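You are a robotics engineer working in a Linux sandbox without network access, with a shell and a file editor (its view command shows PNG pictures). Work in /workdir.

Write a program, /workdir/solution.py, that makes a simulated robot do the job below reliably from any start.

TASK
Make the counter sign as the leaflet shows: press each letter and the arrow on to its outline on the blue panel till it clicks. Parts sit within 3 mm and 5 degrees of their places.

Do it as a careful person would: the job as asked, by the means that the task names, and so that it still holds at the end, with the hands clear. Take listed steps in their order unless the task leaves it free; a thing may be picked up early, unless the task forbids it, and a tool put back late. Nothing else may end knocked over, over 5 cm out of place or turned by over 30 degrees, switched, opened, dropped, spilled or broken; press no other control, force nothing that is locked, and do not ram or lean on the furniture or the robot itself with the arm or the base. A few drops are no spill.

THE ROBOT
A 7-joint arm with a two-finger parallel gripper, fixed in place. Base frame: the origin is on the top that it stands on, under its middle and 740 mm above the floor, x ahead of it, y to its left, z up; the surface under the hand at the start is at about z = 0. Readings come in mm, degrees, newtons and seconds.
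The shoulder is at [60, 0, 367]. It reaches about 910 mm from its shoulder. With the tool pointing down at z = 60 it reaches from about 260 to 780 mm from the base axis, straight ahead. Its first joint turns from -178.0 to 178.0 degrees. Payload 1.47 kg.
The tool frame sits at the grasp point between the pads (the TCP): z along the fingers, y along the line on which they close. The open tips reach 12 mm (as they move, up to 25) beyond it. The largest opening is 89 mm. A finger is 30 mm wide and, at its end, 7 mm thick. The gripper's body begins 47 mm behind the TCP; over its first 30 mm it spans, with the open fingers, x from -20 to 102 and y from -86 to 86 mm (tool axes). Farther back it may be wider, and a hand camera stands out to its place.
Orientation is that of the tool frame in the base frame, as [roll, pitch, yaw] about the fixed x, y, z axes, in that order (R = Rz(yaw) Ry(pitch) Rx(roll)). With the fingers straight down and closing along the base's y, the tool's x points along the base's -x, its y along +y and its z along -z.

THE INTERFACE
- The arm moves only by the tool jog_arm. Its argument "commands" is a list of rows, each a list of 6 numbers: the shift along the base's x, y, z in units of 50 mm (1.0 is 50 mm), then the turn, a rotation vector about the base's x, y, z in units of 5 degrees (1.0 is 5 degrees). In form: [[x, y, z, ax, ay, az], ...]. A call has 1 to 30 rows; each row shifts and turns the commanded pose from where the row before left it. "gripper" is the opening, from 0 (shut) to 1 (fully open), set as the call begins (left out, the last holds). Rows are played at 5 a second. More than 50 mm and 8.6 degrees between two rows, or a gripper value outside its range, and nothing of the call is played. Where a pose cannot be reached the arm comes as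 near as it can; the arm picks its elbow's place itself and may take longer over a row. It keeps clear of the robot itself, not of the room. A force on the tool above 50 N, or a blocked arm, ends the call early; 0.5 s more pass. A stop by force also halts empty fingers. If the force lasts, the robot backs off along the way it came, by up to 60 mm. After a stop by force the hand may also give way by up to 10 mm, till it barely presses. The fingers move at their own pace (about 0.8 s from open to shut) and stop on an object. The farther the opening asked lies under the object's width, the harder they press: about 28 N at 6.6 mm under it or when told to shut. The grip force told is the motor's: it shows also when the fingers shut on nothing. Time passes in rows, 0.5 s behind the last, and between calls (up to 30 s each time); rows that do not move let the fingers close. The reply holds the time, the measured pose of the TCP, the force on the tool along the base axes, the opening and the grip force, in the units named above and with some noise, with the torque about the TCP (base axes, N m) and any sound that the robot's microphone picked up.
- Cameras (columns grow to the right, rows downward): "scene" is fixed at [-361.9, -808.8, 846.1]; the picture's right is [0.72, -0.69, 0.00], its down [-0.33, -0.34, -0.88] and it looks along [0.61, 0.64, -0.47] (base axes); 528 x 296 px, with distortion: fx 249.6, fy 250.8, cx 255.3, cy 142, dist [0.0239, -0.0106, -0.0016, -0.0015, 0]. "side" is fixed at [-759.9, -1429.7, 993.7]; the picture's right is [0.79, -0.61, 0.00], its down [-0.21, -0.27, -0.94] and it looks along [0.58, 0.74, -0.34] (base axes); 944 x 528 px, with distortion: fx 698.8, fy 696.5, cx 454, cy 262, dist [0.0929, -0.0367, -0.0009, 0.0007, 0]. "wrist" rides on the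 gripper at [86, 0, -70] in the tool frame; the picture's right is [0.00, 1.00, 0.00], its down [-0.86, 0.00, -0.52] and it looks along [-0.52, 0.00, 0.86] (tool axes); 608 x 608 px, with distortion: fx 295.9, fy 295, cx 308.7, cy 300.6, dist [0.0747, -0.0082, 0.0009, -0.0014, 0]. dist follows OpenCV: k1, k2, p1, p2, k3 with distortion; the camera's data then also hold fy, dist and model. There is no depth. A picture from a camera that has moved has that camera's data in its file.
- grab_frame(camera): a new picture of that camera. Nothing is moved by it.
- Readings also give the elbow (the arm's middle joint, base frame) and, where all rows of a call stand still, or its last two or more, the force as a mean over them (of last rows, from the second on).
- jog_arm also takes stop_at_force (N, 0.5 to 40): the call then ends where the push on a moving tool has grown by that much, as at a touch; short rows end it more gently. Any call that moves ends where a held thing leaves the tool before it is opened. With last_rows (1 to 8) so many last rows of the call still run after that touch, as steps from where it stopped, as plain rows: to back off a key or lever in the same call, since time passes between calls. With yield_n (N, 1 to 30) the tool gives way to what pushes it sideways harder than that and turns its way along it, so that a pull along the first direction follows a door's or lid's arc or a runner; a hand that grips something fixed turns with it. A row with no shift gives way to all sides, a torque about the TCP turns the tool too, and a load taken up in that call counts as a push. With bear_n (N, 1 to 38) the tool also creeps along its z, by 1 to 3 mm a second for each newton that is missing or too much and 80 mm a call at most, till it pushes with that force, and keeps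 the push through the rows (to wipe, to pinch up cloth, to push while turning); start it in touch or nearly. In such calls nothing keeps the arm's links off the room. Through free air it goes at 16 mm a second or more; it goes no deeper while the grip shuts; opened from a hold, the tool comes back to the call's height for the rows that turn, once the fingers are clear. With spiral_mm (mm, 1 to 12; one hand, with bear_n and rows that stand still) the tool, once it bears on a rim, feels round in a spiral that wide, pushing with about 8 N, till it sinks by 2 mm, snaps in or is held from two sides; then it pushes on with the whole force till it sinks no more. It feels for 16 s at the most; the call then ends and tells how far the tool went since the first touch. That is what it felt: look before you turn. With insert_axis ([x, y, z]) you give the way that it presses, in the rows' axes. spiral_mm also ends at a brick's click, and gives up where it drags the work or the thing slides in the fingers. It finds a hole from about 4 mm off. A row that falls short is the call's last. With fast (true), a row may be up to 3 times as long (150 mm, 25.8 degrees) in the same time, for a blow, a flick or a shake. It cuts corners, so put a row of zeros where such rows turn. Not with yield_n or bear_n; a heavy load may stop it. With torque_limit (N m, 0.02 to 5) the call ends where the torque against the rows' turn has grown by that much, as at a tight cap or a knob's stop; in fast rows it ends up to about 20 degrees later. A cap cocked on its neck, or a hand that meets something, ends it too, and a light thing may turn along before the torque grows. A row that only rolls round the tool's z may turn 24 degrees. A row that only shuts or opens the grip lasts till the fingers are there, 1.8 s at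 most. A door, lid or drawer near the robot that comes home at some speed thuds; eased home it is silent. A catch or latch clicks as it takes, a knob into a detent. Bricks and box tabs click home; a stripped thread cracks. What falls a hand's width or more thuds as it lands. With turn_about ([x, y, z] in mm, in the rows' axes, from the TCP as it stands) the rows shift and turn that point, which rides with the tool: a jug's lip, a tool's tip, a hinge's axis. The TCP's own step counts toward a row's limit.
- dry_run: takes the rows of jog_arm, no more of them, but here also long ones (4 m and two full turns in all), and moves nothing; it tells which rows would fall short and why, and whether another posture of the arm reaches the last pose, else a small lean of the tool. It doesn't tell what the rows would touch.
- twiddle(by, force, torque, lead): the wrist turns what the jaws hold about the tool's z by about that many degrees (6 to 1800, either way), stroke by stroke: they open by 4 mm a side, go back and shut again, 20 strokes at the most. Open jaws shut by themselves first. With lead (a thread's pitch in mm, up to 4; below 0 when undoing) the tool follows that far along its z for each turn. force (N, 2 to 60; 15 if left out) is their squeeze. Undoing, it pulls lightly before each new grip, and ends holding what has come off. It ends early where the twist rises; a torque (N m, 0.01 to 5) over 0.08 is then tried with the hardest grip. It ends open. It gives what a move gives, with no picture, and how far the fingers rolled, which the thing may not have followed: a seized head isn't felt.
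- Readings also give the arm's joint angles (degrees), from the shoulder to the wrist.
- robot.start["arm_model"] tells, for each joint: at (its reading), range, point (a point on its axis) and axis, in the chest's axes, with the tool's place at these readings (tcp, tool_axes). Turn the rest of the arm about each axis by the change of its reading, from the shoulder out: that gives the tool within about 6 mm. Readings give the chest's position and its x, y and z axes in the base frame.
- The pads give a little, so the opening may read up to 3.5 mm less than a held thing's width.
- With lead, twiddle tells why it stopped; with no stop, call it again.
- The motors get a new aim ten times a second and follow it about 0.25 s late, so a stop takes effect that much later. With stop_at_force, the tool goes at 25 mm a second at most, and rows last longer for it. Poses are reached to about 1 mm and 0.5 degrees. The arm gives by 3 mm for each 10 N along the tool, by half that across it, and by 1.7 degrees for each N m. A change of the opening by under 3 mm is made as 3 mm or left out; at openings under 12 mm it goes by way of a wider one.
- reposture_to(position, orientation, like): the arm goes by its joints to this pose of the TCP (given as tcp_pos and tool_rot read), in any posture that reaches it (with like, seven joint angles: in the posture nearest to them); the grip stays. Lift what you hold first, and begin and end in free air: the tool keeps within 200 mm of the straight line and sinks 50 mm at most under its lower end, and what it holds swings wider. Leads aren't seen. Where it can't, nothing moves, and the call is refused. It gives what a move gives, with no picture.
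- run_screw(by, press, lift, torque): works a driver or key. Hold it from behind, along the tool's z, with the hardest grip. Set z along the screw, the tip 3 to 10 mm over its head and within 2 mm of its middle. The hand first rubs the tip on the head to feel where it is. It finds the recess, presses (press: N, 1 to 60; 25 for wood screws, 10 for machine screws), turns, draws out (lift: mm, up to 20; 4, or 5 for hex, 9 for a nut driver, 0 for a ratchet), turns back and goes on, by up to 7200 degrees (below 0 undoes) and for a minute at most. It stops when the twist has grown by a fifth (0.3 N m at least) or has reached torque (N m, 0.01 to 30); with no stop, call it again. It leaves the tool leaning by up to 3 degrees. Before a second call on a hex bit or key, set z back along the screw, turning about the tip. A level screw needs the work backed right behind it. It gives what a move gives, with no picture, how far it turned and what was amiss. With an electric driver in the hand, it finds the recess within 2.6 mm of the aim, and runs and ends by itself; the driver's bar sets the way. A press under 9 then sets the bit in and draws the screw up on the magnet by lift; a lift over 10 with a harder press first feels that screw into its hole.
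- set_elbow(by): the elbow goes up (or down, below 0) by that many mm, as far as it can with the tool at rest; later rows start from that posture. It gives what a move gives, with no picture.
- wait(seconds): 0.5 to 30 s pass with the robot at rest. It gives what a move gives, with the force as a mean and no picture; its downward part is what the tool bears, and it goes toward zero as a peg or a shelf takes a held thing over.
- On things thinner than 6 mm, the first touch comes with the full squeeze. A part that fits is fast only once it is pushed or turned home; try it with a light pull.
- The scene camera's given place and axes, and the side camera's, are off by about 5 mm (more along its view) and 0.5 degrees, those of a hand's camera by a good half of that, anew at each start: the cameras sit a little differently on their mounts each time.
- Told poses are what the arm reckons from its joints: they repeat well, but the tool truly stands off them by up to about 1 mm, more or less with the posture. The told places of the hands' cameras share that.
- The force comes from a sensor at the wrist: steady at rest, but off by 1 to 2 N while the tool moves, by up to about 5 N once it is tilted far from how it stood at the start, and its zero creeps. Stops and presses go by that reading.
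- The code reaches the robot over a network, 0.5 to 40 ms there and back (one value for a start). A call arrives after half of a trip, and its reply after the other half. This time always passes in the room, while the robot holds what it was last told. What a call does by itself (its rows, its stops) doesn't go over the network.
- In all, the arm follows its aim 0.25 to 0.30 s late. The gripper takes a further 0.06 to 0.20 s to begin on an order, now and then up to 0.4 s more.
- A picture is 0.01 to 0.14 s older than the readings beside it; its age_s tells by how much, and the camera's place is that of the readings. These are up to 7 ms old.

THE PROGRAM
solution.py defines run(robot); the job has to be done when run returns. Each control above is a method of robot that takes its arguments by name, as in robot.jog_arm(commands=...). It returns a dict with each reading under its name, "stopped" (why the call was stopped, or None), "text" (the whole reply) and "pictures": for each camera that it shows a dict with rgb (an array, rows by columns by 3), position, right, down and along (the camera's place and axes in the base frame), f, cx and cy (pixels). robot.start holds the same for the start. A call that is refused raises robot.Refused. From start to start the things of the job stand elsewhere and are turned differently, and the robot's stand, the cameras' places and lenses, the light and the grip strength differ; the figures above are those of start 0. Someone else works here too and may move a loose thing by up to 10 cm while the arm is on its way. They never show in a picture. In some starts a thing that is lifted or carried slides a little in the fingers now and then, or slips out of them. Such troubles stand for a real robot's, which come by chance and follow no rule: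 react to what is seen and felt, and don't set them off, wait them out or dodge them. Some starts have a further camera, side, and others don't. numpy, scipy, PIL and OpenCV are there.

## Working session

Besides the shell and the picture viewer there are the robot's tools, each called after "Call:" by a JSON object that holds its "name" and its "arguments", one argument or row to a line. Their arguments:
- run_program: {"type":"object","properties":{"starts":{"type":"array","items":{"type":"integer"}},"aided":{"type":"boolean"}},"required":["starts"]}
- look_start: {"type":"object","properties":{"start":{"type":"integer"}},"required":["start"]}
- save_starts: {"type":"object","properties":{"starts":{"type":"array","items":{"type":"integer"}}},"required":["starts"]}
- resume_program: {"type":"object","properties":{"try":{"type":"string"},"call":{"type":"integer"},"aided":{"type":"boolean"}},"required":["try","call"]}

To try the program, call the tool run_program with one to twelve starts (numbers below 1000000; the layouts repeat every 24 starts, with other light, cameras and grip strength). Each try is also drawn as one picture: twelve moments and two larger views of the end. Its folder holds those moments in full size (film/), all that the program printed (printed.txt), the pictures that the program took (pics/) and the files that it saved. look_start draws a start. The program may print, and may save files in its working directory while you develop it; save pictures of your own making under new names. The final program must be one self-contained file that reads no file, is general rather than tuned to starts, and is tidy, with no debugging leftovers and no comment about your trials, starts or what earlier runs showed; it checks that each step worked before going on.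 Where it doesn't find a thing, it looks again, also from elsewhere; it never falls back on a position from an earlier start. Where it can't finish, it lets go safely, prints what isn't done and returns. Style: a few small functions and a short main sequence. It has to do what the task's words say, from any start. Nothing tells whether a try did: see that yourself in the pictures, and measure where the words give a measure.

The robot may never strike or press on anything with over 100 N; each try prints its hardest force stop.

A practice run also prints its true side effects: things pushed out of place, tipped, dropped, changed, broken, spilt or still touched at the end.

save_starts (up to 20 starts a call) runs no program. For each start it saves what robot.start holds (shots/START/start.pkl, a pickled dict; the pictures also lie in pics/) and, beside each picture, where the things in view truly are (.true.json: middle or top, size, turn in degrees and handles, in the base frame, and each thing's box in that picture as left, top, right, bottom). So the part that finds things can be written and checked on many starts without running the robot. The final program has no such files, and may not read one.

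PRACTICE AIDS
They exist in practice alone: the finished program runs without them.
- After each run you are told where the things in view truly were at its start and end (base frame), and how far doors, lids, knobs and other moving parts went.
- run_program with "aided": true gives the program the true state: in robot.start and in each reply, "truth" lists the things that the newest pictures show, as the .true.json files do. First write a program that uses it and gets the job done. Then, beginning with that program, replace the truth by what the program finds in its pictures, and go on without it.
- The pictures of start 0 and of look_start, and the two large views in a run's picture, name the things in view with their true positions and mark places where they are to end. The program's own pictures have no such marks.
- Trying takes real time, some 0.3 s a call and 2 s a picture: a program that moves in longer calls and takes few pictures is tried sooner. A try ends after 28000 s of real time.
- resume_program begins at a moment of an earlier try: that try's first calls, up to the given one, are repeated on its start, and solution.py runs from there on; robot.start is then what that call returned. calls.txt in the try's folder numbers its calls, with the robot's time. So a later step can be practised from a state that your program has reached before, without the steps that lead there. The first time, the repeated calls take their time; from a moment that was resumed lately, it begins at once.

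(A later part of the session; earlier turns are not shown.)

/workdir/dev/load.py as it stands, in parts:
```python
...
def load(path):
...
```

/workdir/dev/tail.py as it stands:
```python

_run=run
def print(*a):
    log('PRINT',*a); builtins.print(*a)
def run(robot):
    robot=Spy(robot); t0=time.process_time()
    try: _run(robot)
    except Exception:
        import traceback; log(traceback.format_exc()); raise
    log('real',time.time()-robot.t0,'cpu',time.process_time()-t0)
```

Call:
{"name": "run_program", "arguments": {
  "starts": [1212,1213,1214,1215,1216,1217,1218,1219,1220,1221,1222,1223]
}}

```text
start 1212: the program ran to its end; ended at 460 s after 367 calls; force stops 0; side effects: none; picture: runs/027_start1212/film.png
truly, at the start (base frame, mm): blue sign panel middle [483.0, -97.0, 9.0], turned -40.0 degrees; letter p middle [688.0, -270.0, 17.0], turned 62.0 degrees; letter a middle [580.0, -319.0, 17.0], turned -2.0 degrees; letter y middle [234.0, -16.0, 14.0], turned -60.0 degrees; sign arrow middle [278.0, 176.0, 17.0], turned -101.0 degrees; letter h middle [764.0, -312.0, 17.0], turned -21.0 degrees; letter e middle [644.0, -395.0, 17.0], turned -161.0 degrees; letter r middle [209.0, 96.0, 17.0], turned 130.0 degrees; letter e middle [334.0, 95.0, 17.0], turned 127.0 degrees; counter sign leaflet middle [263.0, -242.0, 133.0], turned 134.0 degrees; left letter board middle [674.0, -311.0, 5.0], turned 127.0 degrees
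truly, at the end (base frame, mm): blue sign panel middle [483.0, -96.0, 9.0], turned -40.0 degrees; letter p middle [435.0, -4.0, 20.0], turned -40.0 degrees; letter a middle [484.0, -45.0, 20.0], turned -40.0 degrees; letter y middle [533.0, -86.0, 20.0], turned -40.0 degrees; sign arrow middle [583.0, -127.0, 20.0], turned -40.0 degrees; letter h middle [384.0, -66.0, 20.0], turned -40.0 degrees; letter e middle [433.0, -107.0, 20.0], turned -39.0 degrees; letter r middle [483.0, -148.0, 20.0], turned -40.0 degrees; letter e middle [532.0, -188.0, 20.0], turned -40.0 degrees; counter sign leaflet middle [263.0, -242.0, 133.0], turned 134.0 degrees; left letter board middle [674.0, -311.0, 5.0], turned 127.0 degrees; right letter board middle [272.0, 95.0, 5.0], turned 135.0 degrees
truly, parts that move: brown spares carton back bottom flap turns from 90 (shut) to 0 (open) degrees: 0 at the start, 0 to 0 on the way, 0 at the end; brown spares carton left bottom flap turns from 90 (shut) to 0 (open) degrees: 0 at the start, 0 to 0 on the way, 0 at the end; brown spares carton front bottom flap turns from 90 (shut) to 0 (open) degrees: 0 at the start, 0 to 0 on the way, 0 at the end
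H: the part slipped out of the fingers
E: the part slipped out of the fingers
R: the part slipped out of the fingers
The sign is made: all parts have clicked home.

start 1213: the program ran to its end; ended at 447 s after 368 calls; force stops 1, the hardest at 50 N; side effects: none; picture: runs/027_start1213/film.png
truly, at the start (base frame, mm): blue sign panel middle [459.0, 36.0, 9.0], turned 125.0 degrees; letter p middle [646.0, -79.0, 17.0], turned -108.0 degrees; letter a middle [591.0, -216.0, 17.0], turned -132.0 degrees; letter y middle [248.0, 137.0, 17.0], turned -165.0 degrees; sign arrow middle [198.0, 298.0, 15.0], turned -105.0 degrees; letter h middle [691.0, -157.0, 17.0], turned 83.0 degrees; letter e middle [614.0, -313.0, 15.0], turned -165.0 degrees; letter r middle [191.0, 187.0, 17.0], turned -143.0 degrees; letter e middle [298.0, 188.0, 17.0], turned -126.0 degrees; counter sign leaflet middle [316.0, -229.0, 133.0], turned 127.0 degrees; left letter board middle [626.0, -186.0, 5.0], turned 137.0 degrees
truly, at the end (base frame, mm): blue sign panel middle [459.0, 36.0, 9.0], turned 125.0 degrees; letter p middle [482.0, -65.0, 20.0], turned 125.0 degrees; letter a middle [445.0, -13.0, 20.0], turned 125.0 degrees; letter y middle [408.0, 39.0, 20.0], turned 125.0 degrees; sign arrow middle [371.0, 92.0, 20.0], turned 125.0 degrees; letter h middle [547.0, -19.0, 20.0], turned -55.0 degrees; letter e middle [510.0, 33.0, 20.0], turned 125.0 degrees; letter r middle [473.0, 86.0, 20.0], turned 125.0 degrees; letter e middle [437.0, 138.0, 20.0], turned 125.0 degrees; counter sign leaflet middle [316.0, -229.0, 133.0], turned 127.0 degrees; left letter board middle [626.0, -186.0, 5.0], turned 137.0 degrees; right letter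 board middle [237.0, 202.0, 5.0], turned 135.0 degrees
truly, parts that move: brown spares carton left bottom flap turns from 90 (shut) to 0 (open) degrees: 0 at the start, 0 to 0 on the way, 0 at the end; brown spares carton front bottom flap turns from 90 (shut) to 0 (open) degrees: 0 at the start, 0 to 0 on the way, 0 at the end
Y: the part slipped out of the fingers
The sign is made: all parts have clicked home.

start 1214: the program ran to its end; ended at 501 s after 401 calls; force stops 0; side effects: none; picture: runs/027_start1214/film.png
truly, at the start (base frame, mm): blue sign panel middle [522.0, -112.0, 9.0], turned -53.0 degrees; letter p middle [754.0, -202.0, 17.0], turned 68.0 degrees; letter a middle [671.0, -281.0, 17.0], turned 120.0 degrees; letter y middle [285.0, 28.0, 17.0], turned -123.0 degrees; sign arrow middle [349.0, 153.0, 17.0], turned 140.0 degrees; letter h middle [808.0, -335.0, 17.0], turned 64.0 degrees; letter e middle [725.0, -404.0, 17.0], turned 61.0 degrees; letter r middle [273.0, 112.0, 17.0], turned 127.0 degrees; letter e middle [398.0, 104.0, 17.0], turned 124.0 degrees; counter sign leaflet middle [380.0, -340.0, 133.0], turned 132.0 degrees; right letter board middle [336.0, 108.0, 5.0], turned 132.0 degrees
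truly, at the end (base frame, mm): blue sign panel middle [523.0, -112.0, 9.0], turned -53.0 degrees; letter p middle [497.0, -11.0, 20.0], turned -53.0 degrees; letter a middle [535.0, -62.0, 20.0], turned -54.0 degrees; letter y middle [574.0, -113.0, 20.0], turned -53.0 degrees; sign arrow middle [612.0, -165.0, 20.0], turned -54.0 degrees; letter h middle [433.0, -59.0, 20.0], turned -53.0 degrees; letter e middle [471.0, -110.0, 20.0], turned -53.0 degrees; letter r middle [510.0, -162.0, 20.0], turned -53.0 degrees; letter e middle [548.0, -212.0, 20.0], turned -53.0 degrees; counter sign leaflet middle [379.0, -340.0, 133.0], turned 132.0 degrees; left letter board middle [732.0, -290.0, 5.0], turned 127.0 degrees; right letter board middle [338.0, 107.0, 5.0], turned 131.0 degrees
truly, parts that move: brown spares carton left bottom flap turns from 90 (shut) to 0 (open) degrees: 0 at the start, 0 to 0 on the way, 0 at the end; brown spares carton front bottom flap turns from 90 (shut) to 0 (open) degrees: 0 at the start, 0 to 0 on the way, 0 at the end; brown spares carton back bottom flap turns from 90 (shut) to 0 (open) degrees: 0 at the start, 0 to 0 on the way, 0 at the end
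P: the part slipped out of the fingers
H: the arm was stopped on its way
The sign is made: all parts have clicked home.

start 1215: the program ran to its end; ended at 427 s after 355 calls; force stops 0; side effects: none; picture: runs/027_start1215/film.png
truly, at the start (base frame, mm): blue sign panel middle [540.0, 53.0, 9.0], turned -69.0 degrees; letter p middle [390.0, -117.0, 17.0], turned 140.0 degrees; letter a middle [226.0, -167.0, 17.0], turned 134.0 degrees; letter y middle [637.0, 264.0, 17.0], turned 52.0 degrees; sign arrow middle [762.0, 265.0, 17.0], turned 50.0 degrees; letter h middle [339.0, -172.0, 17.0], turned -77.0 degrees; letter e middle [288.0, -234.0, 14.0], turned -139.0 degrees; letter r middle [720.0, 330.0, 17.0], turned -25.0 degrees; letter e middle [700.0, 202.0, 17.0], turned 38.0 degrees; counter sign leaflet middle [336.0, 305.0, 133.0], turned 45.0 degrees; right letter board middle [700.0, 264.0, 5.0], turned 46.0 degrees
truly, at the end (base frame, mm): blue sign panel middle [540.0, 53.0, 9.0], turned -69.0 degrees; letter p middle [543.0, 157.0, 20.0], turned -69.0 degrees; letter a middle [566.0, 97.0, 20.0], turned -69.0 degrees; letter y middle [588.0, 37.0, 20.0], turned -69.0 degrees; sign arrow middle [611.0, -23.0, 20.0], turned -69.0 degrees; letter h middle [468.0, 129.0, 20.0], turned 111.0 degrees; letter e middle [491.0, 69.0, 20.0], turned -69.0 degrees; letter r middle [514.0, 8.0, 20.0], turned -69.0 degrees; letter e middle [536.0, -51.0, 20.0], turned -69.0 degrees; right letter board middle [700.0, 264.0, 5.0], turned 46.0 degrees; counter sign leaflet middle [336.0, 305.0, 133.0], turned 45.0 degrees; left letter board middle [302.0, -111.0, 5.0], turned 54.0 degrees
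truly, parts that move: brown spares carton left bottom flap turns from 90 (shut) to 0 (open) degrees: 0 at the start, 0 to 0 on the way, 0 at the end; brown spares carton front bottom flap turns from 90 (shut) to 0 (open) degrees: 0 at the start, 0 to 0 on the way, 0 at the end
H: the fingers did not close on it
The sign is made: all parts have clicked home.

start 1216: the program ran to its end; ended at 511 s after 425 calls; force stops 0; side effects: none; picture: runs/027_start1216/film.png
truly, at the start (base frame, mm): blue sign panel middle [506.0, -139.0, 9.0], turned -42.0 degrees; letter p middle [694.0, -324.0, 17.0], turned -44.0 degrees; letter a middle [617.0, -407.0, 17.0], turned -80.0 degrees; letter y middle [264.0, -115.0, 14.0], turned -58.0 degrees; sign arrow middle [279.0, 88.0, 17.0], turned -112.0 degrees; letter h middle [766.0, -363.0, 17.0], turned -5.0 degrees; letter e middle [693.0, -471.0, 17.0], turned 77.0 degrees; letter r middle [219.0, 15.0, 17.0], turned 129.0 degrees; letter e middle [344.0, 11.0, 17.0], turned 126.0 degrees; counter sign leaflet middle [348.0, -392.0, 133.0], turned 136.0 degrees; right letter board middle [282.0, 13.0, 5.0], turned 134.0 degrees; left letter board middle [669.0, -370.0, 5.0], turned 138.0 degrees
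truly, at the end (base frame, mm): blue sign panel middle [506.0, -138.0, 9.0], turned -42.0 degrees; letter p middle [462.0, -44.0, 20.0], turned -42.0 degrees; letter a middle [510.0, -87.0, 20.0], turned -42.0 degrees; letter y middle [557.0, -130.0, 20.0], turned -43.0 degrees; sign arrow middle [605.0, -174.0, 20.0], turned -42.0 degrees; letter h middle [408.0, -103.0, 20.0], turned -42.0 degrees; letter e middle [456.0, -146.0, 20.0], turned -42.0 degrees; letter r middle [504.0, -190.0, 20.0], turned -42.0 degrees; letter e middle [551.0, -232.0, 20.0], turned -42.0 degrees; counter sign leaflet middle [348.0, -392.0, 133.0], turned 136.0 degrees; right letter board middle [282.0, 13.0, 5.0], turned 134.0 degrees; left letter board middle [669.0, -370.0, 5.0], turned 138.0 degrees
truly, parts that move: brown spares carton left bottom flap turns from 90 (shut) to 0 (open) degrees: 0 at the start, 0 to 0 on the way, 0 at the end; brown spares carton front bottom flap turns from 90 (shut) to 0 (open) degrees: 0 at the start, 0 to 0 on the way, 0 at the end; brown spares carton back bottom flap turns from 90 (shut) to 0 (open) degrees: 0 at the start, 0 to 0 on the way, 0 at the end
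P: the part slipped out of the fingers
arrow: it does not sit on its studs
E: the part slipped out of the fingers
R: it is not seen in the fingers
The sign is made: all parts have clicked home.

start 1217: the program ran to its end; ended at 406 s after 342 calls; force stops 0; side effects: none; picture: runs/027_start1217/film.png
truly, at the start (base frame, mm): blue sign panel middle [391.0, 311.0, 9.0], turned -179.0 degrees; letter p middle [625.0, 389.0, 17.0], turned -110.0 degrees; letter a middle [597.0, 259.0, 17.0], turned 29.0 degrees; letter y middle [169.0, 266.0, 17.0], turned -174.0 degrees; sign arrow middle [35.0, 379.0, 17.0], turned 138.0 degrees; letter h middle [733.0, 399.0, 16.0], turned -64.0 degrees; letter e middle [679.0, 269.0, 17.0], turned -79.0 degrees; letter r middle [92.0, 290.0, 17.0], turned -137.0 degrees; letter e middle [171.0, 409.0, 15.0], turned 168.0 degrees; counter sign leaflet middle [449.0, 60.0, 133.0], turned -174.0 degrees; right letter board middle [125.0, 310.0, 5.0], turned -180.0 degrees
truly, at the end (base frame, mm): blue sign panel middle [391.0, 312.0, 9.0], turned -179.0 degrees; letter p middle [488.0, 274.0, 20.0], turned -179.0 degrees; letter a middle [424.0, 273.0, 20.0], turned -179.0 degrees; letter y middle [360.0, 271.0, 20.0], turned -178.0 degrees; sign arrow middle [295.0, 270.0, 20.0], turned -179.0 degrees; letter h middle [486.0, 354.0, 20.0], turned -179.0 degrees; letter e middle [422.0, 353.0, 20.0], turned -179.0 degrees; letter r middle [357.0, 351.0, 20.0], turned -179.0 degrees; letter e middle [294.0, 350.0, 20.0], turned -179.0 degrees; counter sign leaflet middle [449.0, 60.0, 133.0], turned -174.0 degrees; right letter board middle [125.0, 310.0, 5.0], turned -180.0 degrees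; left letter board middle [679.0, 307.0, 5.0], turned 175.0 degrees
The sign is made: all parts have clicked home.

start 1218: the program ran to its end; ended at 409 s after 336 calls; force stops 0; side effects: none; picture: runs/027_start1218/film.png
truly, at the start (base frame, mm): blue sign panel middle [513.0, 1.0, 9.0], turned -153.0 degrees; letter p middle [637.0, -137.0, 17.0], turned 124.0 degrees; letter a middle [574.0, -205.0, 17.0], turned -35.0 degrees; letter y middle [287.0, 71.0, 17.0], turned 78.0 degrees; sign arrow middle [291.0, 229.0, 17.0], turned 43.0 degrees; letter h middle [677.0, -208.0, 17.0], turned 57.0 degrees; letter e middle [636.0, -306.0, 17.0], turned 110.0 degrees; letter r middle [218.0, 212.0, 17.0], turned 44.0 degrees; letter e middle [379.0, 179.0, 17.0], turned 153.0 degrees; counter sign leaflet middle [305.0, -259.0, 133.0], turned 138.0 degrees; left letter board middle [650.0, -226.0, 5.0], turned 138.0 degrees
truly, at the end (base frame, mm): blue sign panel middle [514.0, 0.0, 9.0], turned -153.0 degrees; letter p middle [617.0, 9.0, 20.0], turned -153.0 degrees; letter a middle [560.0, -20.0, 20.0], turned -152.0 degrees; letter y middle [504.0, -50.0, 20.0], turned -153.0 degrees; sign arrow middle [446.0, -80.0, 20.0], turned -153.0 degrees; letter h middle [580.0, 80.0, 20.0], turned -153.0 degrees; letter e middle [524.0, 51.0, 20.0], turned -153.0 degrees; letter r middle [466.0, 21.0, 20.0], turned -153.0 degrees; letter e middle [410.0, -8.0, 20.0], turned -152.0 degrees; left letter board middle [650.0, -226.0, 5.0], turned 138.0 degrees; counter sign leaflet middle [305.0, -259.0, 133.0], turned 138.0 degrees; right letter board middle [271.0, 164.0, 5.0], turned 134.0 degrees
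truly, parts that move: brown spares carton left bottom flap turns from 90 (shut) to 0 (open) degrees: 0 at the start, 0 to 0 on the way, 0 at the end; brown spares carton front bottom flap turns from 90 (shut) to 0 (open) degrees: 0 at the start, 0 to 0 on the way, 0 at the end; brown spares carton back bottom flap turns from 90 (shut) to 0 (open) degrees: 0 at the start, 0 to 0 on the way, 0 at the end; brown spares carton right bottom flap turns from 90 (shut) to 0 (open) degrees: -0 at the start, -0 to -0 on the way, -0 at the end
The sign is made: all parts have clicked home.

start 1219: the program ran to its end; ended at 419 s after 341 calls; force stops 0; side effects: none; picture: runs/027_start1219/film.png
truly, at the start (base frame, mm): blue sign panel middle [502.0, -64.0, 9.0], turned 135.0 degrees; letter p middle [808.0, -274.0, 17.0], turned 36.0 degrees; letter a middle [615.0, -292.0, 17.0], turned 45.0 degrees; letter y middle [330.0, 59.0, 17.0], turned -15.0 degrees; sign arrow middle [289.0, 218.0, 17.0], turned 176.0 degrees; letter h middle [771.0, -204.0, 17.0], turned 141.0 degrees; letter e middle [680.0, -344.0, 17.0], turned -152.0 degrees; letter r middle [268.0, 121.0, 17.0], turned -59.0 degrees; letter e middle [407.0, 96.0, 16.0], turned 127.0 degrees; counter sign leaflet middle [321.0, -226.0, 133.0], turned 139.0 degrees
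truly, at the end (base frame, mm): blue sign panel middle [502.0, -64.0, 9.0], turned 135.0 degrees; letter p middle [542.0, -160.0, 20.0], turned 135.0 degrees; letter a middle [496.0, -115.0, 20.0], turned 135.0 degrees; letter y middle [451.0, -69.0, 20.0], turned 136.0 degrees; sign arrow middle [406.0, -24.0, 20.0], turned 135.0 degrees; letter h middle [598.0, -103.0, 20.0], turned -45.0 degrees; letter e middle [553.0, -58.0, 20.0], turned 135.0 degrees; letter r middle [507.0, -12.0, 20.0], turned 135.0 degrees; letter e middle [463.0, 32.0, 20.0], turned 135.0 degrees; counter sign leaflet middle [321.0, -226.0, 133.0], turned 139.0 degrees; right letter board middle [308.0, 131.0, 5.0], turned 135.0 degrees; left letter board middle [704.0, -260.0, 5.0], turned 139.0 degrees
H: the part slipped out of the fingers
The sign is made: all parts have clicked home.

start 1220: the program ran to its end; ended at 462 s after 365 calls; force stops 0; side effects: none; picture: runs/027_start1220/film.png
truly, at the start (base frame, mm): blue sign panel middle [537.0, -99.0, 9.0], turned 135.0 degrees; letter p middle [672.0, -235.0, 17.0], turned -66.0 degrees; letter a middle [631.0, -317.0, 17.0], turned 179.0 degrees; letter y middle [280.0, 25.0, 17.0], turned 94.0 degrees; sign arrow middle [327.0, 135.0, 17.0], turned -31.0 degrees; letter h middle [768.0, -306.0, 17.0], turned 4.0 degrees; letter e middle [708.0, -405.0, 15.0], turned -135.0 degrees; letter r middle [248.0, 121.0, 17.0], turned 120.0 degrees; letter e middle [396.0, 73.0, 17.0], turned 48.0 degrees; right letter board middle [310.0, 109.0, 5.0], turned 125.0 degrees
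truly, at the end (base frame, mm): blue sign panel middle [537.0, -99.0, 9.0], turned 135.0 degrees; letter p middle [577.0, -195.0, 20.0], turned 135.0 degrees; letter a middle [531.0, -150.0, 20.0], turned 136.0 degrees; letter y middle [486.0, -105.0, 20.0], turned 136.0 degrees; sign arrow middle [440.0, -59.0, 20.0], turned 135.0 degrees; letter h middle [633.0, -139.0, 20.0], turned 135.0 degrees; letter e middle [588.0, -93.0, 20.0], turned 135.0 degrees; letter r middle [542.0, -48.0, 20.0], turned 135.0 degrees; letter e middle [497.0, -3.0, 20.0], turned 135.0 degrees; counter sign leaflet middle [357.0, -275.0, 133.0], turned 134.0 degrees; left letter board middle [732.0, -294.0, 5.0], turned 135.0 degrees; right letter board middle [310.0, 109.0, 5.0], turned 125.0 degrees
Y: the part slipped out of the fingers
E: it is not seen in the fingers
E: the part slipped out of the fingers
The sign is made: all parts have clicked home.

start 1221: the program ran to its end; ended at 422 s after 328 calls; force stops 0; side effects: none; picture: runs/027_start1221/film.png
truly, at the start (base frame, mm): blue sign panel middle [458.0, -80.0, 9.0], turned 133.0 degrees; letter p middle [666.0, -198.0, 17.0], turned 122.0 degrees; letter a middle [572.0, -317.0, 17.0], turned -14.0 degrees; letter y middle [226.0, 0.0, 17.0], turned -108.0 degrees; sign arrow middle [217.0, 179.0, 17.0], turned -42.0 degrees; letter h middle [744.0, -317.0, 17.0], turned -66.0 degrees; letter e middle [706.0, -383.0, 15.0], turned 128.0 degrees; letter r middle [190.0, 97.0, 17.0], turned 126.0 degrees; letter e middle [260.0, 72.0, 17.0], turned -75.0 degrees; counter sign leaflet middle [282.0, -279.0, 133.0], turned 137.0 degrees; left letter board middle [656.0, -299.0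, 5.0], turned 131.0 degrees
truly, at the end (base frame, mm): blue sign panel middle [458.0, -80.0, 9.0], turned 133.0 degrees; letter p middle [493.0, -178.0, 20.0], turned 133.0 degrees; letter a middle [450.0, -131.0, 20.0], turned 133.0 degrees; letter y middle [407.0, -84.0, 20.0], turned 133.0 degrees; sign arrow middle [363.0, -36.0, 20.0], turned 132.0 degrees; letter h middle [552.0, -124.0, 20.0], turned 133.0 degrees; letter e middle [509.0, -77.0, 20.0], turned 133.0 degrees; letter r middle [465.0, -29.0, 20.0], turned 133.0 degrees; letter e middle [422.0, 18.0, 20.0], turned 133.0 degrees; counter sign leaflet middle [282.0, -279.0, 133.0], turned 137.0 degrees; right letter board middle [253.0, 92.0, 5.0], turned 131.0 degrees; left letter board middle [656.0, -299.0, 5.0], turned 131.0 degrees
The sign is made: all parts have clicked home.

start 1222: the program ran to its end; ended at 369 s after 309 calls; force stops 0; side effects: none; picture: runs/027_start1222/film.png
truly, at the start (base frame, mm): blue sign panel middle [249.0, 322.0, 9.0], turned 7.0 degrees; letter p middle [211.0, 500.0, 17.0], turned -21.0 degrees; letter a middle [287.0, 526.0, 17.0], turned 157.0 degrees; letter y middle [344.0, 71.0, 17.0], turned -79.0 degrees; sign arrow middle [333.0, -68.0, 16.0], turned -89.0 degrees; letter h middle [307.0, 640.0, 17.0], turned -41.0 degrees; letter e middle [373.0, 629.0, 17.0], turned -11.0 degrees; letter r middle [329.0, -1.0, 17.0], turned 87.0 degrees; letter e middle [221.0, 93.0, 17.0], turned -54.0 degrees; right letter board middle [304.0, 23.0, 5.0], turned -85.0 degrees; counter sign leaflet middle [536.0, 355.0, 133.0], turned -93.0 degrees
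truly, at the end (base frame, mm): blue sign panel middle [249.0, 322.0, 9.0], turned 7.0 degrees; letter p middle [149.0, 350.0, 20.0], turned 7.0 degrees; letter a middle [212.0, 357.0, 20.0], turned 7.0 degrees; letter y middle [276.0, 365.0, 20.0], turned 7.0 degrees; sign arrow middle [340.0, 373.0, 20.0], turned 8.0 degrees; letter h middle [159.0, 270.0, 20.0], turned -173.0 degrees; letter e middle [222.0, 278.0, 20.0], turned 8.0 degrees; letter r middle [287.0, 286.0, 20.0], turned 7.0 degrees; letter e middle [349.0, 294.0, 20.0], turned 7.0 degrees; counter sign leaflet middle [536.0, 355.0, 133.0], turned -93.0 degrees; left letter board middle [293.0, 571.0, 5.0], turned -98.0 degrees; right letter board middle [304.0, 23.0, 5.0], turned -85.0 degrees
The sign is made: all parts have clicked home.

start 1223: the program ran to its end; ended at 453 s after 377 calls; force stops 0; side effects: none; picture: runs/027_start1223/film.png
truly, at the start (base frame, mm): blue sign panel middle [310.0, -400.0, 9.0], turned 90.0 degrees; letter p middle [399.0, -593.0, 15.0], turned -62.0 degrees; letter a middle [244.0, -643.0, 17.0], turned 93.0 degrees; letter y middle [208.0, -166.0, 13.0], turned -6.0 degrees; sign arrow middle [352.0, -50.0, 17.0], turned 106.0 degrees; letter h middle [382.0, -763.0, 17.0], turned 20.0 degrees; letter e middle [265.0, -738.0, 17.0], turned -138.0 degrees; letter r middle [362.0, -145.0, 17.0], turned 24.0 degrees; letter e middle [336.0, -217.0, 17.0], turned -73.0 degrees; right letter board middle [310.0, -125.0, 5.0], turned 90.0 degrees
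truly, at the end (base frame, mm): blue sign panel middle [310.0, -400.0, 9.0], turned 90.0 degrees; letter p middle [270.0, -496.0, 20.0], turned 90.0 degrees; letter a middle [270.0, -432.0, 20.0], turned 91.0 degrees; letter y middle [270.0, -368.0, 20.0], turned 90.0 degrees; sign arrow middle [270.0, -304.0, 20.0], turned 90.0 degrees; letter h middle [350.0, -496.0, 20.0], turned 90.0 degrees; letter e middle [350.0, -432.0, 20.0], turned 90.0 degrees; letter r middle [350.0, -367.0, 20.0], turned 90.0 degrees; letter e middle [350.0, -304.0, 20.0], turned 90.0 degrees; counter sign leaflet middle [77.0, -479.0, 133.0], turned 95.0 degrees; left letter board middle [300.0, -668.0, 5.0], turned 88.0 degrees; right letter board middle [310.0, -125.0, 5.0], turned 90.0 degrees
P: the fingers did not close on it
E: the part slipped out of the fingers
The sign is made: all parts have clicked home.
```

```bash
cd /workdir && cat > /tmp/end.py <<'E'
import numpy as np
D={
1212:((483,-96,-40),[(435,-4,-40),(484,-45,-40),(533,-86,-40),(583,-127,-40),(384,-66,-40),(433,-107,-39),(483,-148,-40),(532,-188,-40)]),
1213:((459,36,125),[(482,-65,125),(445,-13,125),(408,39,125),(371,92,125),(547,-19,-55),(510,33,125),(473,86,125),(437,138,125)]),
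1214:((523,-112,-53),[(497,-11,-53),(535,-62,-54),(574,-113,-53),(612,-165,-54),(433,-59,-53),(471,-110,-53),(510,-162,-53),(548,-212,-53)]),
1215:((540,53,-69),[(543,157,-69),(566,97,-69),(588,37,-69),(611,-23,-69),(468,129,111),(491,69,-69),(514,8,-69),(536,-51,-69)]),
1216:((506,-138,-42),[(462,-44,-42),(510,-87,-42),(557,-130,-43),(605,-174,-42),(408,-103,-42),(456,-146,-42),(504,-190,-42),(551,-232,-42)]),
1217:((391,312,-179),[(488,274,-179),(424,273,-179),(360,271,-178),(295,270,-179),(486,354,-179),(422,353,-179),(357,351,-179),(294,350,-179)]),
1218:((514,0,-153),[(617,9,-153),(560,-20,-152),(504,-50,-153),(446,-80,-153),(580,80,-153),(524,51,-153),(466,21,-153),(410,-8,-152)]),
1219:((502,-64,135),[(542,-160,135),(496,-115,135),(451,-69,136),(406,-24,135),(598,-103,-45),(553,-58,135),(507,-12,135),(463,32,135)]),
1220:((537,-99,135),[(577,-195,135),(531,-150,136),(486,-105,136),(440,-59,135),(633,-139,135),(588,-93,135),(542,-48,135),(497,-3,135)]),
1221:((458,-80,133),[(493,-178,133),(450,-131,133),(407,-84,133),(363,-36,132),(552,-124,133),(509,-77,133),(465,-29,133),(422,18,133)]),
1222:((249,322,7),[(149,350,7),(212,357,7),(276,365,7),(340,373,8),(159,270,-173),(222,278,8),(287,286,7),(349,294,7)]),
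1223:((310,-400,90),[(270,-496,90),(270,-432,91),(270,-368,90),(270,-304,90),(350,-496,90),(350,-432,90),(350,-367,90),(350,-304,90)]),
}
S=[(-96,40),(-32,40),(32,40),(96.5,40),(-96,-40),(-32,-40),(33,-40),(96,-40)]
for k,((x,y,a),ps) in D.items():
    c,s=np.cos(np.radians(a)),np.sin(np.radians(a))
    e=[np.hypot(x+c*u-s*v-p[0],y+s*u+c*v-p[1]) for (u,v),p in zip(S,ps)]
    t=[abs((p[2]-a+90)%180-90) if i==4 else abs((p[2]-a+180)%360-180) for i,p in enumerate(ps)]
    print(k,round(max(e),1),max(t))
E
python3 /tmp/end.py; grep -v -E '^[0-9]+ [0-9.]+ s [a-z_]+$' runs/027_start1214/calls.txt runs/027_start1213/calls.txt runs/024_start1211/calls.txt | head -20; ls runs/027_start1214/film runs/027_start1214/pics | grep png | tr '\n' ' '
```

```text
1212 1.2 1
1213 0.9 0
1214 1.1 1
1215 1.1 0
1216 1.3 1
1217 0.5 1
1218 1.6 1
1219 0.7 1
1220 0.6 1
1221 1.3 1
1222 0.9 1
1223 0.5 1
00_0s.png 01_24s.png 02_60s.png 03_90s.png 04_113s.png 05_142s.png 06_169s.png 07_213s.png 08_267s.png 09_332s.png 10_411s.png 11_501s.png 000_scene.png 000_side.png 000_wrist.png 003_wrist.png 006_wrist.png 008_wrist.png 011_wrist.png 017_wrist.png 021_wrist.png 026_wrist.png 030_wrist.png 035_wrist.png 050_wrist.png 055_wrist.png 060_wrist.png 074_wrist.png 078_wrist.png 085_wrist.png 103_wrist.png 117_wrist.png 120_wrist.png 127_wrist.png 145_wrist.png 152_wrist.png 163_wrist.png 166_wrist.png 172_wrist.png 191_wrist.png 196_wrist.png 209_wrist.png 212_wrist.png 219_wrist.png 237_wrist.png 250_wrist.png 264_wrist.png 268_wrist.png 283_wrist.png 287_wrist.png 294_wrist.png 313_wrist.png 317_wrist.png 330_wrist.png 334_wrist.png 340_wrist.png 363_wrist.png 376_wrist.png 379_wrist.png 386_wrist.png 405_wrist.png 416_wrist.png 419_wrist.png 426_wrist.png 443_wrist.png 
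```

View /workdir/runs/027_start1214/film.png

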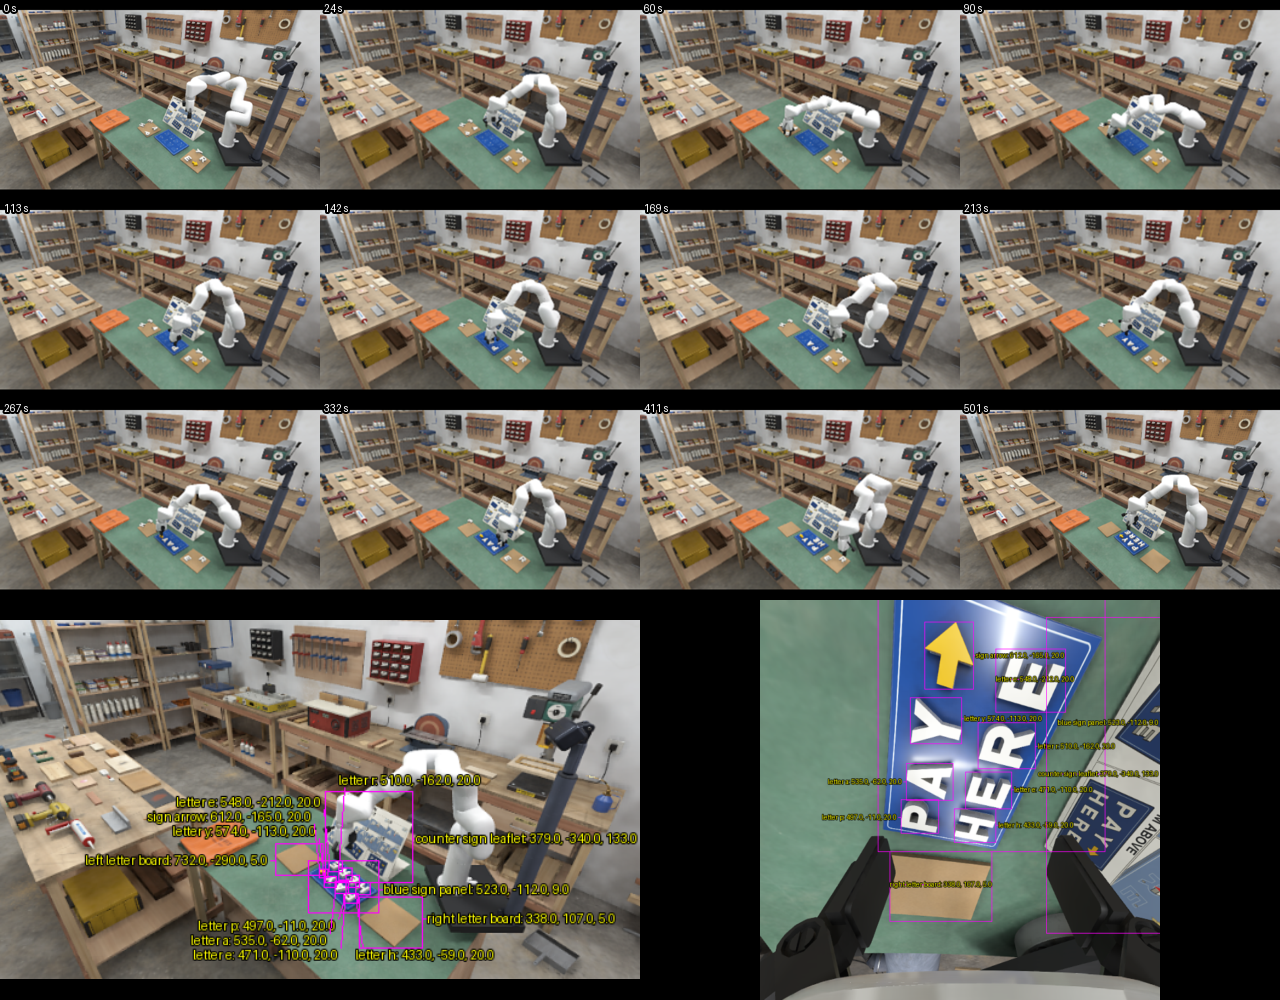

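```bash
cd /workdir && sed -n 195,275p runs/027_start1214/calls.txt | awk '{printf "%s %s %s | ", $1,$2,$4} END {print ""}'; for n in 237 250 264 268 283; do python3 -c "
import json;d=json.load(open('runs/027_start1214/pics/${n}_wrist.json'));print($n,{k:d[k] for k in d if k in ('position','t','time','along')})"; done; sed -n 400,410p runs/027_start1214/calls.txt | cut -c1-200
```

```text
195 262.5 jog_arm | 196 263.4 jog_arm | 197 264.4 jog_arm | 198 265.4 jog_arm | 199 266.4 jog_arm | 200 267.3 jog_arm | 201 268.4 jog_arm | 202 269.8 jog_arm | 203 271.0 dry_run | 204 273.4 jog_arm | 205 274.7 jog_arm | 206 274.8 grab_frame | 207 275.3 dry_run | 208 276.4 jog_arm | 209 277.2 jog_arm | 210 279.4 jog_arm | 211 281.1 jog_arm | 212 282.3 jog_arm | 213 282.3 dry_run | 214 284.6 jog_arm | 215 285.9 set_elbow | 216 288.2 jog_arm | 217 289.8 set_elbow | 218 289.8 grab_frame | 219 290.2 dry_run | 220 291.2 jog_arm | 221 292.2 jog_arm | 222 292.9 dry_run | 223 295.2 jog_arm | 224 297.6 set_elbow | 225 300.9 jog_arm | 226 302.0 jog_arm | 227 303.6 jog_arm | 228 304.8 jog_arm | 229 304.8 dry_run | 230 306.2 jog_arm | 231 306.2 grab_frame | 232 307.1 dry_run | 233 308.2 jog_arm | 234 309.4 jog_arm | 235 309.4 grab_frame | 236 309.9 dry_run | 237 310.8 jog_arm | 238 311.6 jog_arm | 239 313.8 jog_arm | 240 315.5 jog_arm | 241 316.7 jog_arm | 242 316.7 dry_run | 243 319.1 jog_arm | 244 320.1 set_elbow | 245 322.2 jog_arm | 246 323.2 set_elbow | 247 325.4 jog_arm | 248 326.4 set_elbow | 249 326.4 grab_frame | 250 326.8 dry_run | 251 327.6 jog_arm | 252 328.7 set_elbow | 253 328.7 grab_frame | 254 329.6 jog_arm | 255 331.8 jog_arm | 256 333.1 jog_arm | 257 334.5 jog_arm | 258 335.8 jog_arm | 259 335.9 grab_frame | 260 337.8 jog_arm | 261 337.8 dry_run | 262 339.4 jog_arm | 263 341.0 jog_arm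 | 264 343.4 jog_arm | 265 344.4 jog_arm | 266 345.4 jog_arm | 267 346.4 jog_arm | 268 347.3 jog_arm | 269 348.3 jog_arm | 270 349.3 jog_arm | 271 350.2 jog_arm | 272 351.6 jog_arm | 273 353.2 jog_arm | 274 353.2 dry_run | 275 354.8 jog_arm | 
237 {'position': [839.4, -351.3, 201.2], 'along': [0.0144, -0.01, -0.9998]}
250 {'position': [458.9, -39.6, 178.7], 'along': [0.0088, 0.0107, -0.9999]}
264 {'position': [704.7, 61.7, 242.5], 'along': [-0.3347, -0.3936, -0.8562]}
268 {'position': [706.1, 68.2, 154.4], 'along': [-0.3345, -0.4002, -0.8532]}
283 {'position': [363.9, -111.6, 138.8], 'along': [0.4114, 0.3065, -0.8585]}
400 500.8 s jog_arm
401 500.8 s grab_frame
```

```bash
cd /workdir && cp solution.py dev/old/final_a.py && cat > solution.py <<'E'
def run(robot):
    print(robot.start["stopped"])
    print(robot.start["text"])
    robot.grab_frame(camera="wrist")
    robot.grab_frame(camera="scene")
E
```

```text
(no output)
```

Call:
{"name": "resume_program", "arguments": {
  "try": "027_start1214",
  "call": 220
}}

```text
start 1214: the program ran to its end; ended at 291 s after 2 calls; force stops 0; side effects: pay h is still touched; picture: runs/028_start1214/film.png
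truly, at the start (base frame, mm): blue sign panel middle [522.0, -112.0, 9.0], turned -53.0 degrees; letter p middle [754.0, -202.0, 17.0], turned 68.0 degrees; letter a middle [671.0, -281.0, 17.0], turned 120.0 degrees; letter y middle [285.0, 28.0, 17.0], turned -123.0 degrees; sign arrow middle [349.0, 153.0, 17.0], turned 140.0 degrees; letter h middle [808.0, -335.0, 17.0], turned 64.0 degrees; letter e middle [725.0, -404.0, 17.0], turned 61.0 degrees; letter r middle [273.0, 112.0, 17.0], turned 127.0 degrees; letter e middle [398.0, 104.0, 17.0], turned 124.0 degrees; counter sign leaflet middle [380.0, -340.0, 133.0], turned 132.0 degrees; right letter board middle [336.0, 108.0, 5.0], turned 132.0 degrees
truly, at the end (base frame, mm): blue sign panel middle [522.0, -112.0, 9.0], turned -53.0 degrees; letter p middle [497.0, -11.0, 20.0], turned -53.0 degrees; letter a middle [535.0, -62.0, 20.0], turned -54.0 degrees; letter y middle [574.0, -113.0, 20.0], turned -53.0 degrees; sign arrow middle [612.0, -165.0, 20.0], turned -54.0 degrees; letter h middle [433.0, -57.0, 35.0], turned 127.0 degrees; letter e middle [725.0, -404.0, 17.0], turned 61.0 degrees; letter r middle [276.0, 112.0, 17.0], turned 126.0 degrees; letter e middle [401.0, 101.0, 17.0], turned 122.0 degrees; right letter board middle [338.0, 106.0, 5.0], turned 131.0 degrees; counter sign leaflet middle [379.0, -340.0, 133.0], turned 132.0 degrees; left letter board middle [732.0, -290.0, 5.0], turned 127.0 degrees
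truly, parts that move: brown spares carton left bottom flap turns from 90 (shut) to 0 (open) degrees: 0 at the start, 0 to 0 on the way, 0 at the end; brown spares carton front bottom flap turns from 90 (shut) to 0 (open) degrees: 0 at the start, 0 to 0 on the way, 0 at the end; brown spares carton back bottom flap turns from 90 (shut) to 0 (open) degrees: 0 at the start, 0 to 0 on the way, 0 at the end
stopped in row 1: the arm was blocked; the commanded pose is now the measured one
t: 291.2
tcp_pos: [432.8, -58.8, 56.5]
tool_rot: [-179.7, -32.0, 36.9]
force: [0.4, 0.7, -0.5]
moment: [-0.07, 0.04, -0.03]
gripper_width: 42.0
gripper_force: 27.7
joint angles: [-58.7, 37.3, 19.2, 150.3, -62.0, -22.9, -19.8]
elbow: [187.1, -177.1, 570.0]
joints allow a turn about the tool's z of: [350.0, -180.0]
the forearm leant on something, up to 30 N
chest position: [0.1, -0.1, 367.0]
chest axes: [[1.0, 0.0, 0.0], [0.0, 1.0, 0.0], [0.0, 0.0, 1.0]]
stops so far: 1
stopped in row 1: the arm was blocked; the commanded pose is now the measured one
```

```bash
cd /workdir && cp dev/old/final_a.py solution.py && md5sum solution.py && ls -t runs | head -2
```

```text
2609469c42d33cab29901312bd06d440  solution.py
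028_start1214
027_start1220
```

```bash
cd /workdir && ls runs/028_start1214/pics | tail; python3 -c "
from PIL import Image
import glob
a=Image.open(sorted(glob.glob('runs/028_start1214/film/*.png'))[-1]); W,H=a.size
b=Image.open(sorted(glob.glob('runs/028_start1214/pics/*scene.png'))[-1])
print(a.size,b.size)
c=a.crop((int(W*.42),int(H*.3),int(W*.82),int(H*.85))).resize((1024,880),Image.LANCZOS); c.save('/tmp/c.png')
"
```

```text
254_wrist.json
254_wrist.png
255_scene.json
255_scene.png
(640, 400) (528, 296)
```

View /tmp/c.png

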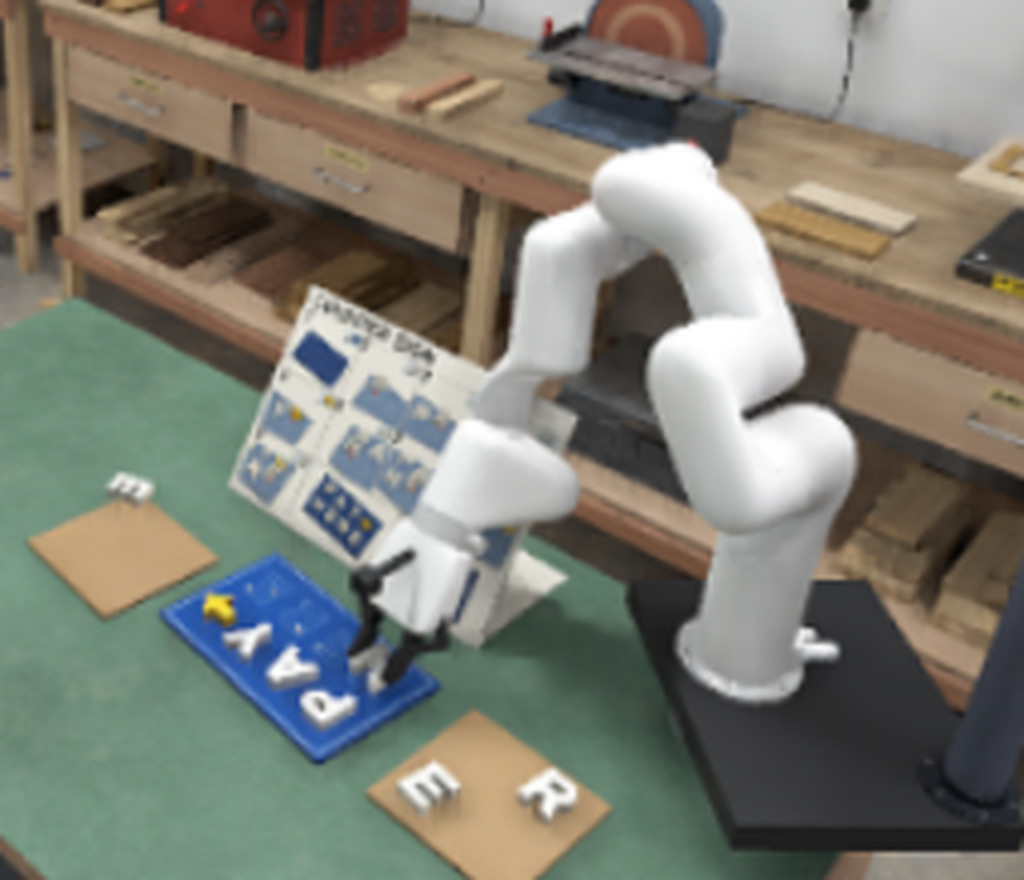

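```bash
cd /workdir && cat dev/kin.py | head -80; cat dev/build.sh dev/final.sh; ls dev dev/old src 2>/dev/null; grep -l "leant" -r runs/*/printed.txt runs/*/*.txt runs/*/*.log 2>/dev/null | sort -u | head -30
```

```text
from scipy.optimize import least_squares
PT=np.array([[60,0,367],[60,0,367],[60,0,660],[112.5,0,660],[35,0,1002.5],[35,0,1002.5],[-41,0,1099.5]],float)
AX=np.array([[0,0,1],[0,1,0],[0,0,1],[0,1,0],[0,0,1],[0,1,0],[0,0,1]],float)
TCP0=np.array([-41,0,1249.3]); R0=np.diag([-1.,-1,1])
LO=np.array([-175,-116,-175,-3,-175,-95,-175.]); HI=np.array([175,118,175,181,175,178,175.])
def fk(q):
    R=np.eye(3); t=np.zeros(3); pts=[]
    for p,a,x in zip(PT,AX,np.radians(q)):
        pts.append(R@p+t); r=Rot.from_rotvec(a*x).as_matrix()
        t=t+R@(p-r@p); R=R@r
    return R@TCP0+t,R@R0,np.array(pts)
def ik(p,R,q0=None):
    az=np.degrees(np.arctan2(p[1],p[0]-60)); yaw=np.degrees(np.arctan2(R[1,0],R[0,0]))
    q0=np.array([az,20,0,110,0,50,np.clip((az-yaw+180)%360-180,-170,170)]) if q0 is None else np.array(q0,float)
    def f(q):
        pp,RR,_=fk(q); return np.r_[pp-p,200*Rot.from_matrix(RR@R.T).as_rotvec(),0.002*(q-q0)*[1,1,10,1,1,1,1]]
    s=least_squares(f,q0,bounds=(LO,HI)); return s.x,np.linalg.norm(s.fun[:6])
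def repost(a,p,R,q0=None):
    q,e=ik(np.array(p,float),R,q0)
    try:
        a.take(a.robot.reposture_to(position=list(map(float,p)),orientation=list(Rot.from_matrix(R).as_euler('xyz',degrees=True)),like=list(q)))
        print('repost',p,q,round(e,2),'->',a.say())
    except a.robot.Refused as ex: print('refused',p,q,e,ex)
cd /workdir; cat parts/*.py dev/hook.py dev/tail.py > solution.py; python3 -m pyflakes solution.py 2>/dev/null; python3 -c "import ast;ast.parse(open('solution.py').read())"
cd /workdir; cat parts/*.py | grep -v "^ *log(" > solution.py; python3 -c "import ast;ast.parse(open('solution.py').read())"; grep -n "log(" solution.py; wc -l solution.py
dev:
base.py
build.sh
cam.py
e1.py
e2.py
e3.py
e4.py
faces.py
final.sh
fitpanel.py
held.py
hook.py
joints.py
kin.py
layouts.py
lib.py
load.py
mc.py
mont.py
old
onestep.py
phantom.py
plan.py
press.py
presstail.py
score.py
shots.py
spoil.py
tail.py

dev/old:
final_a.py
parts_v015
runs/012_start55/log.txt
runs/014_start56/log.txt
runs/020_start91/log.txt
runs/028_start1214/printed.txt
```

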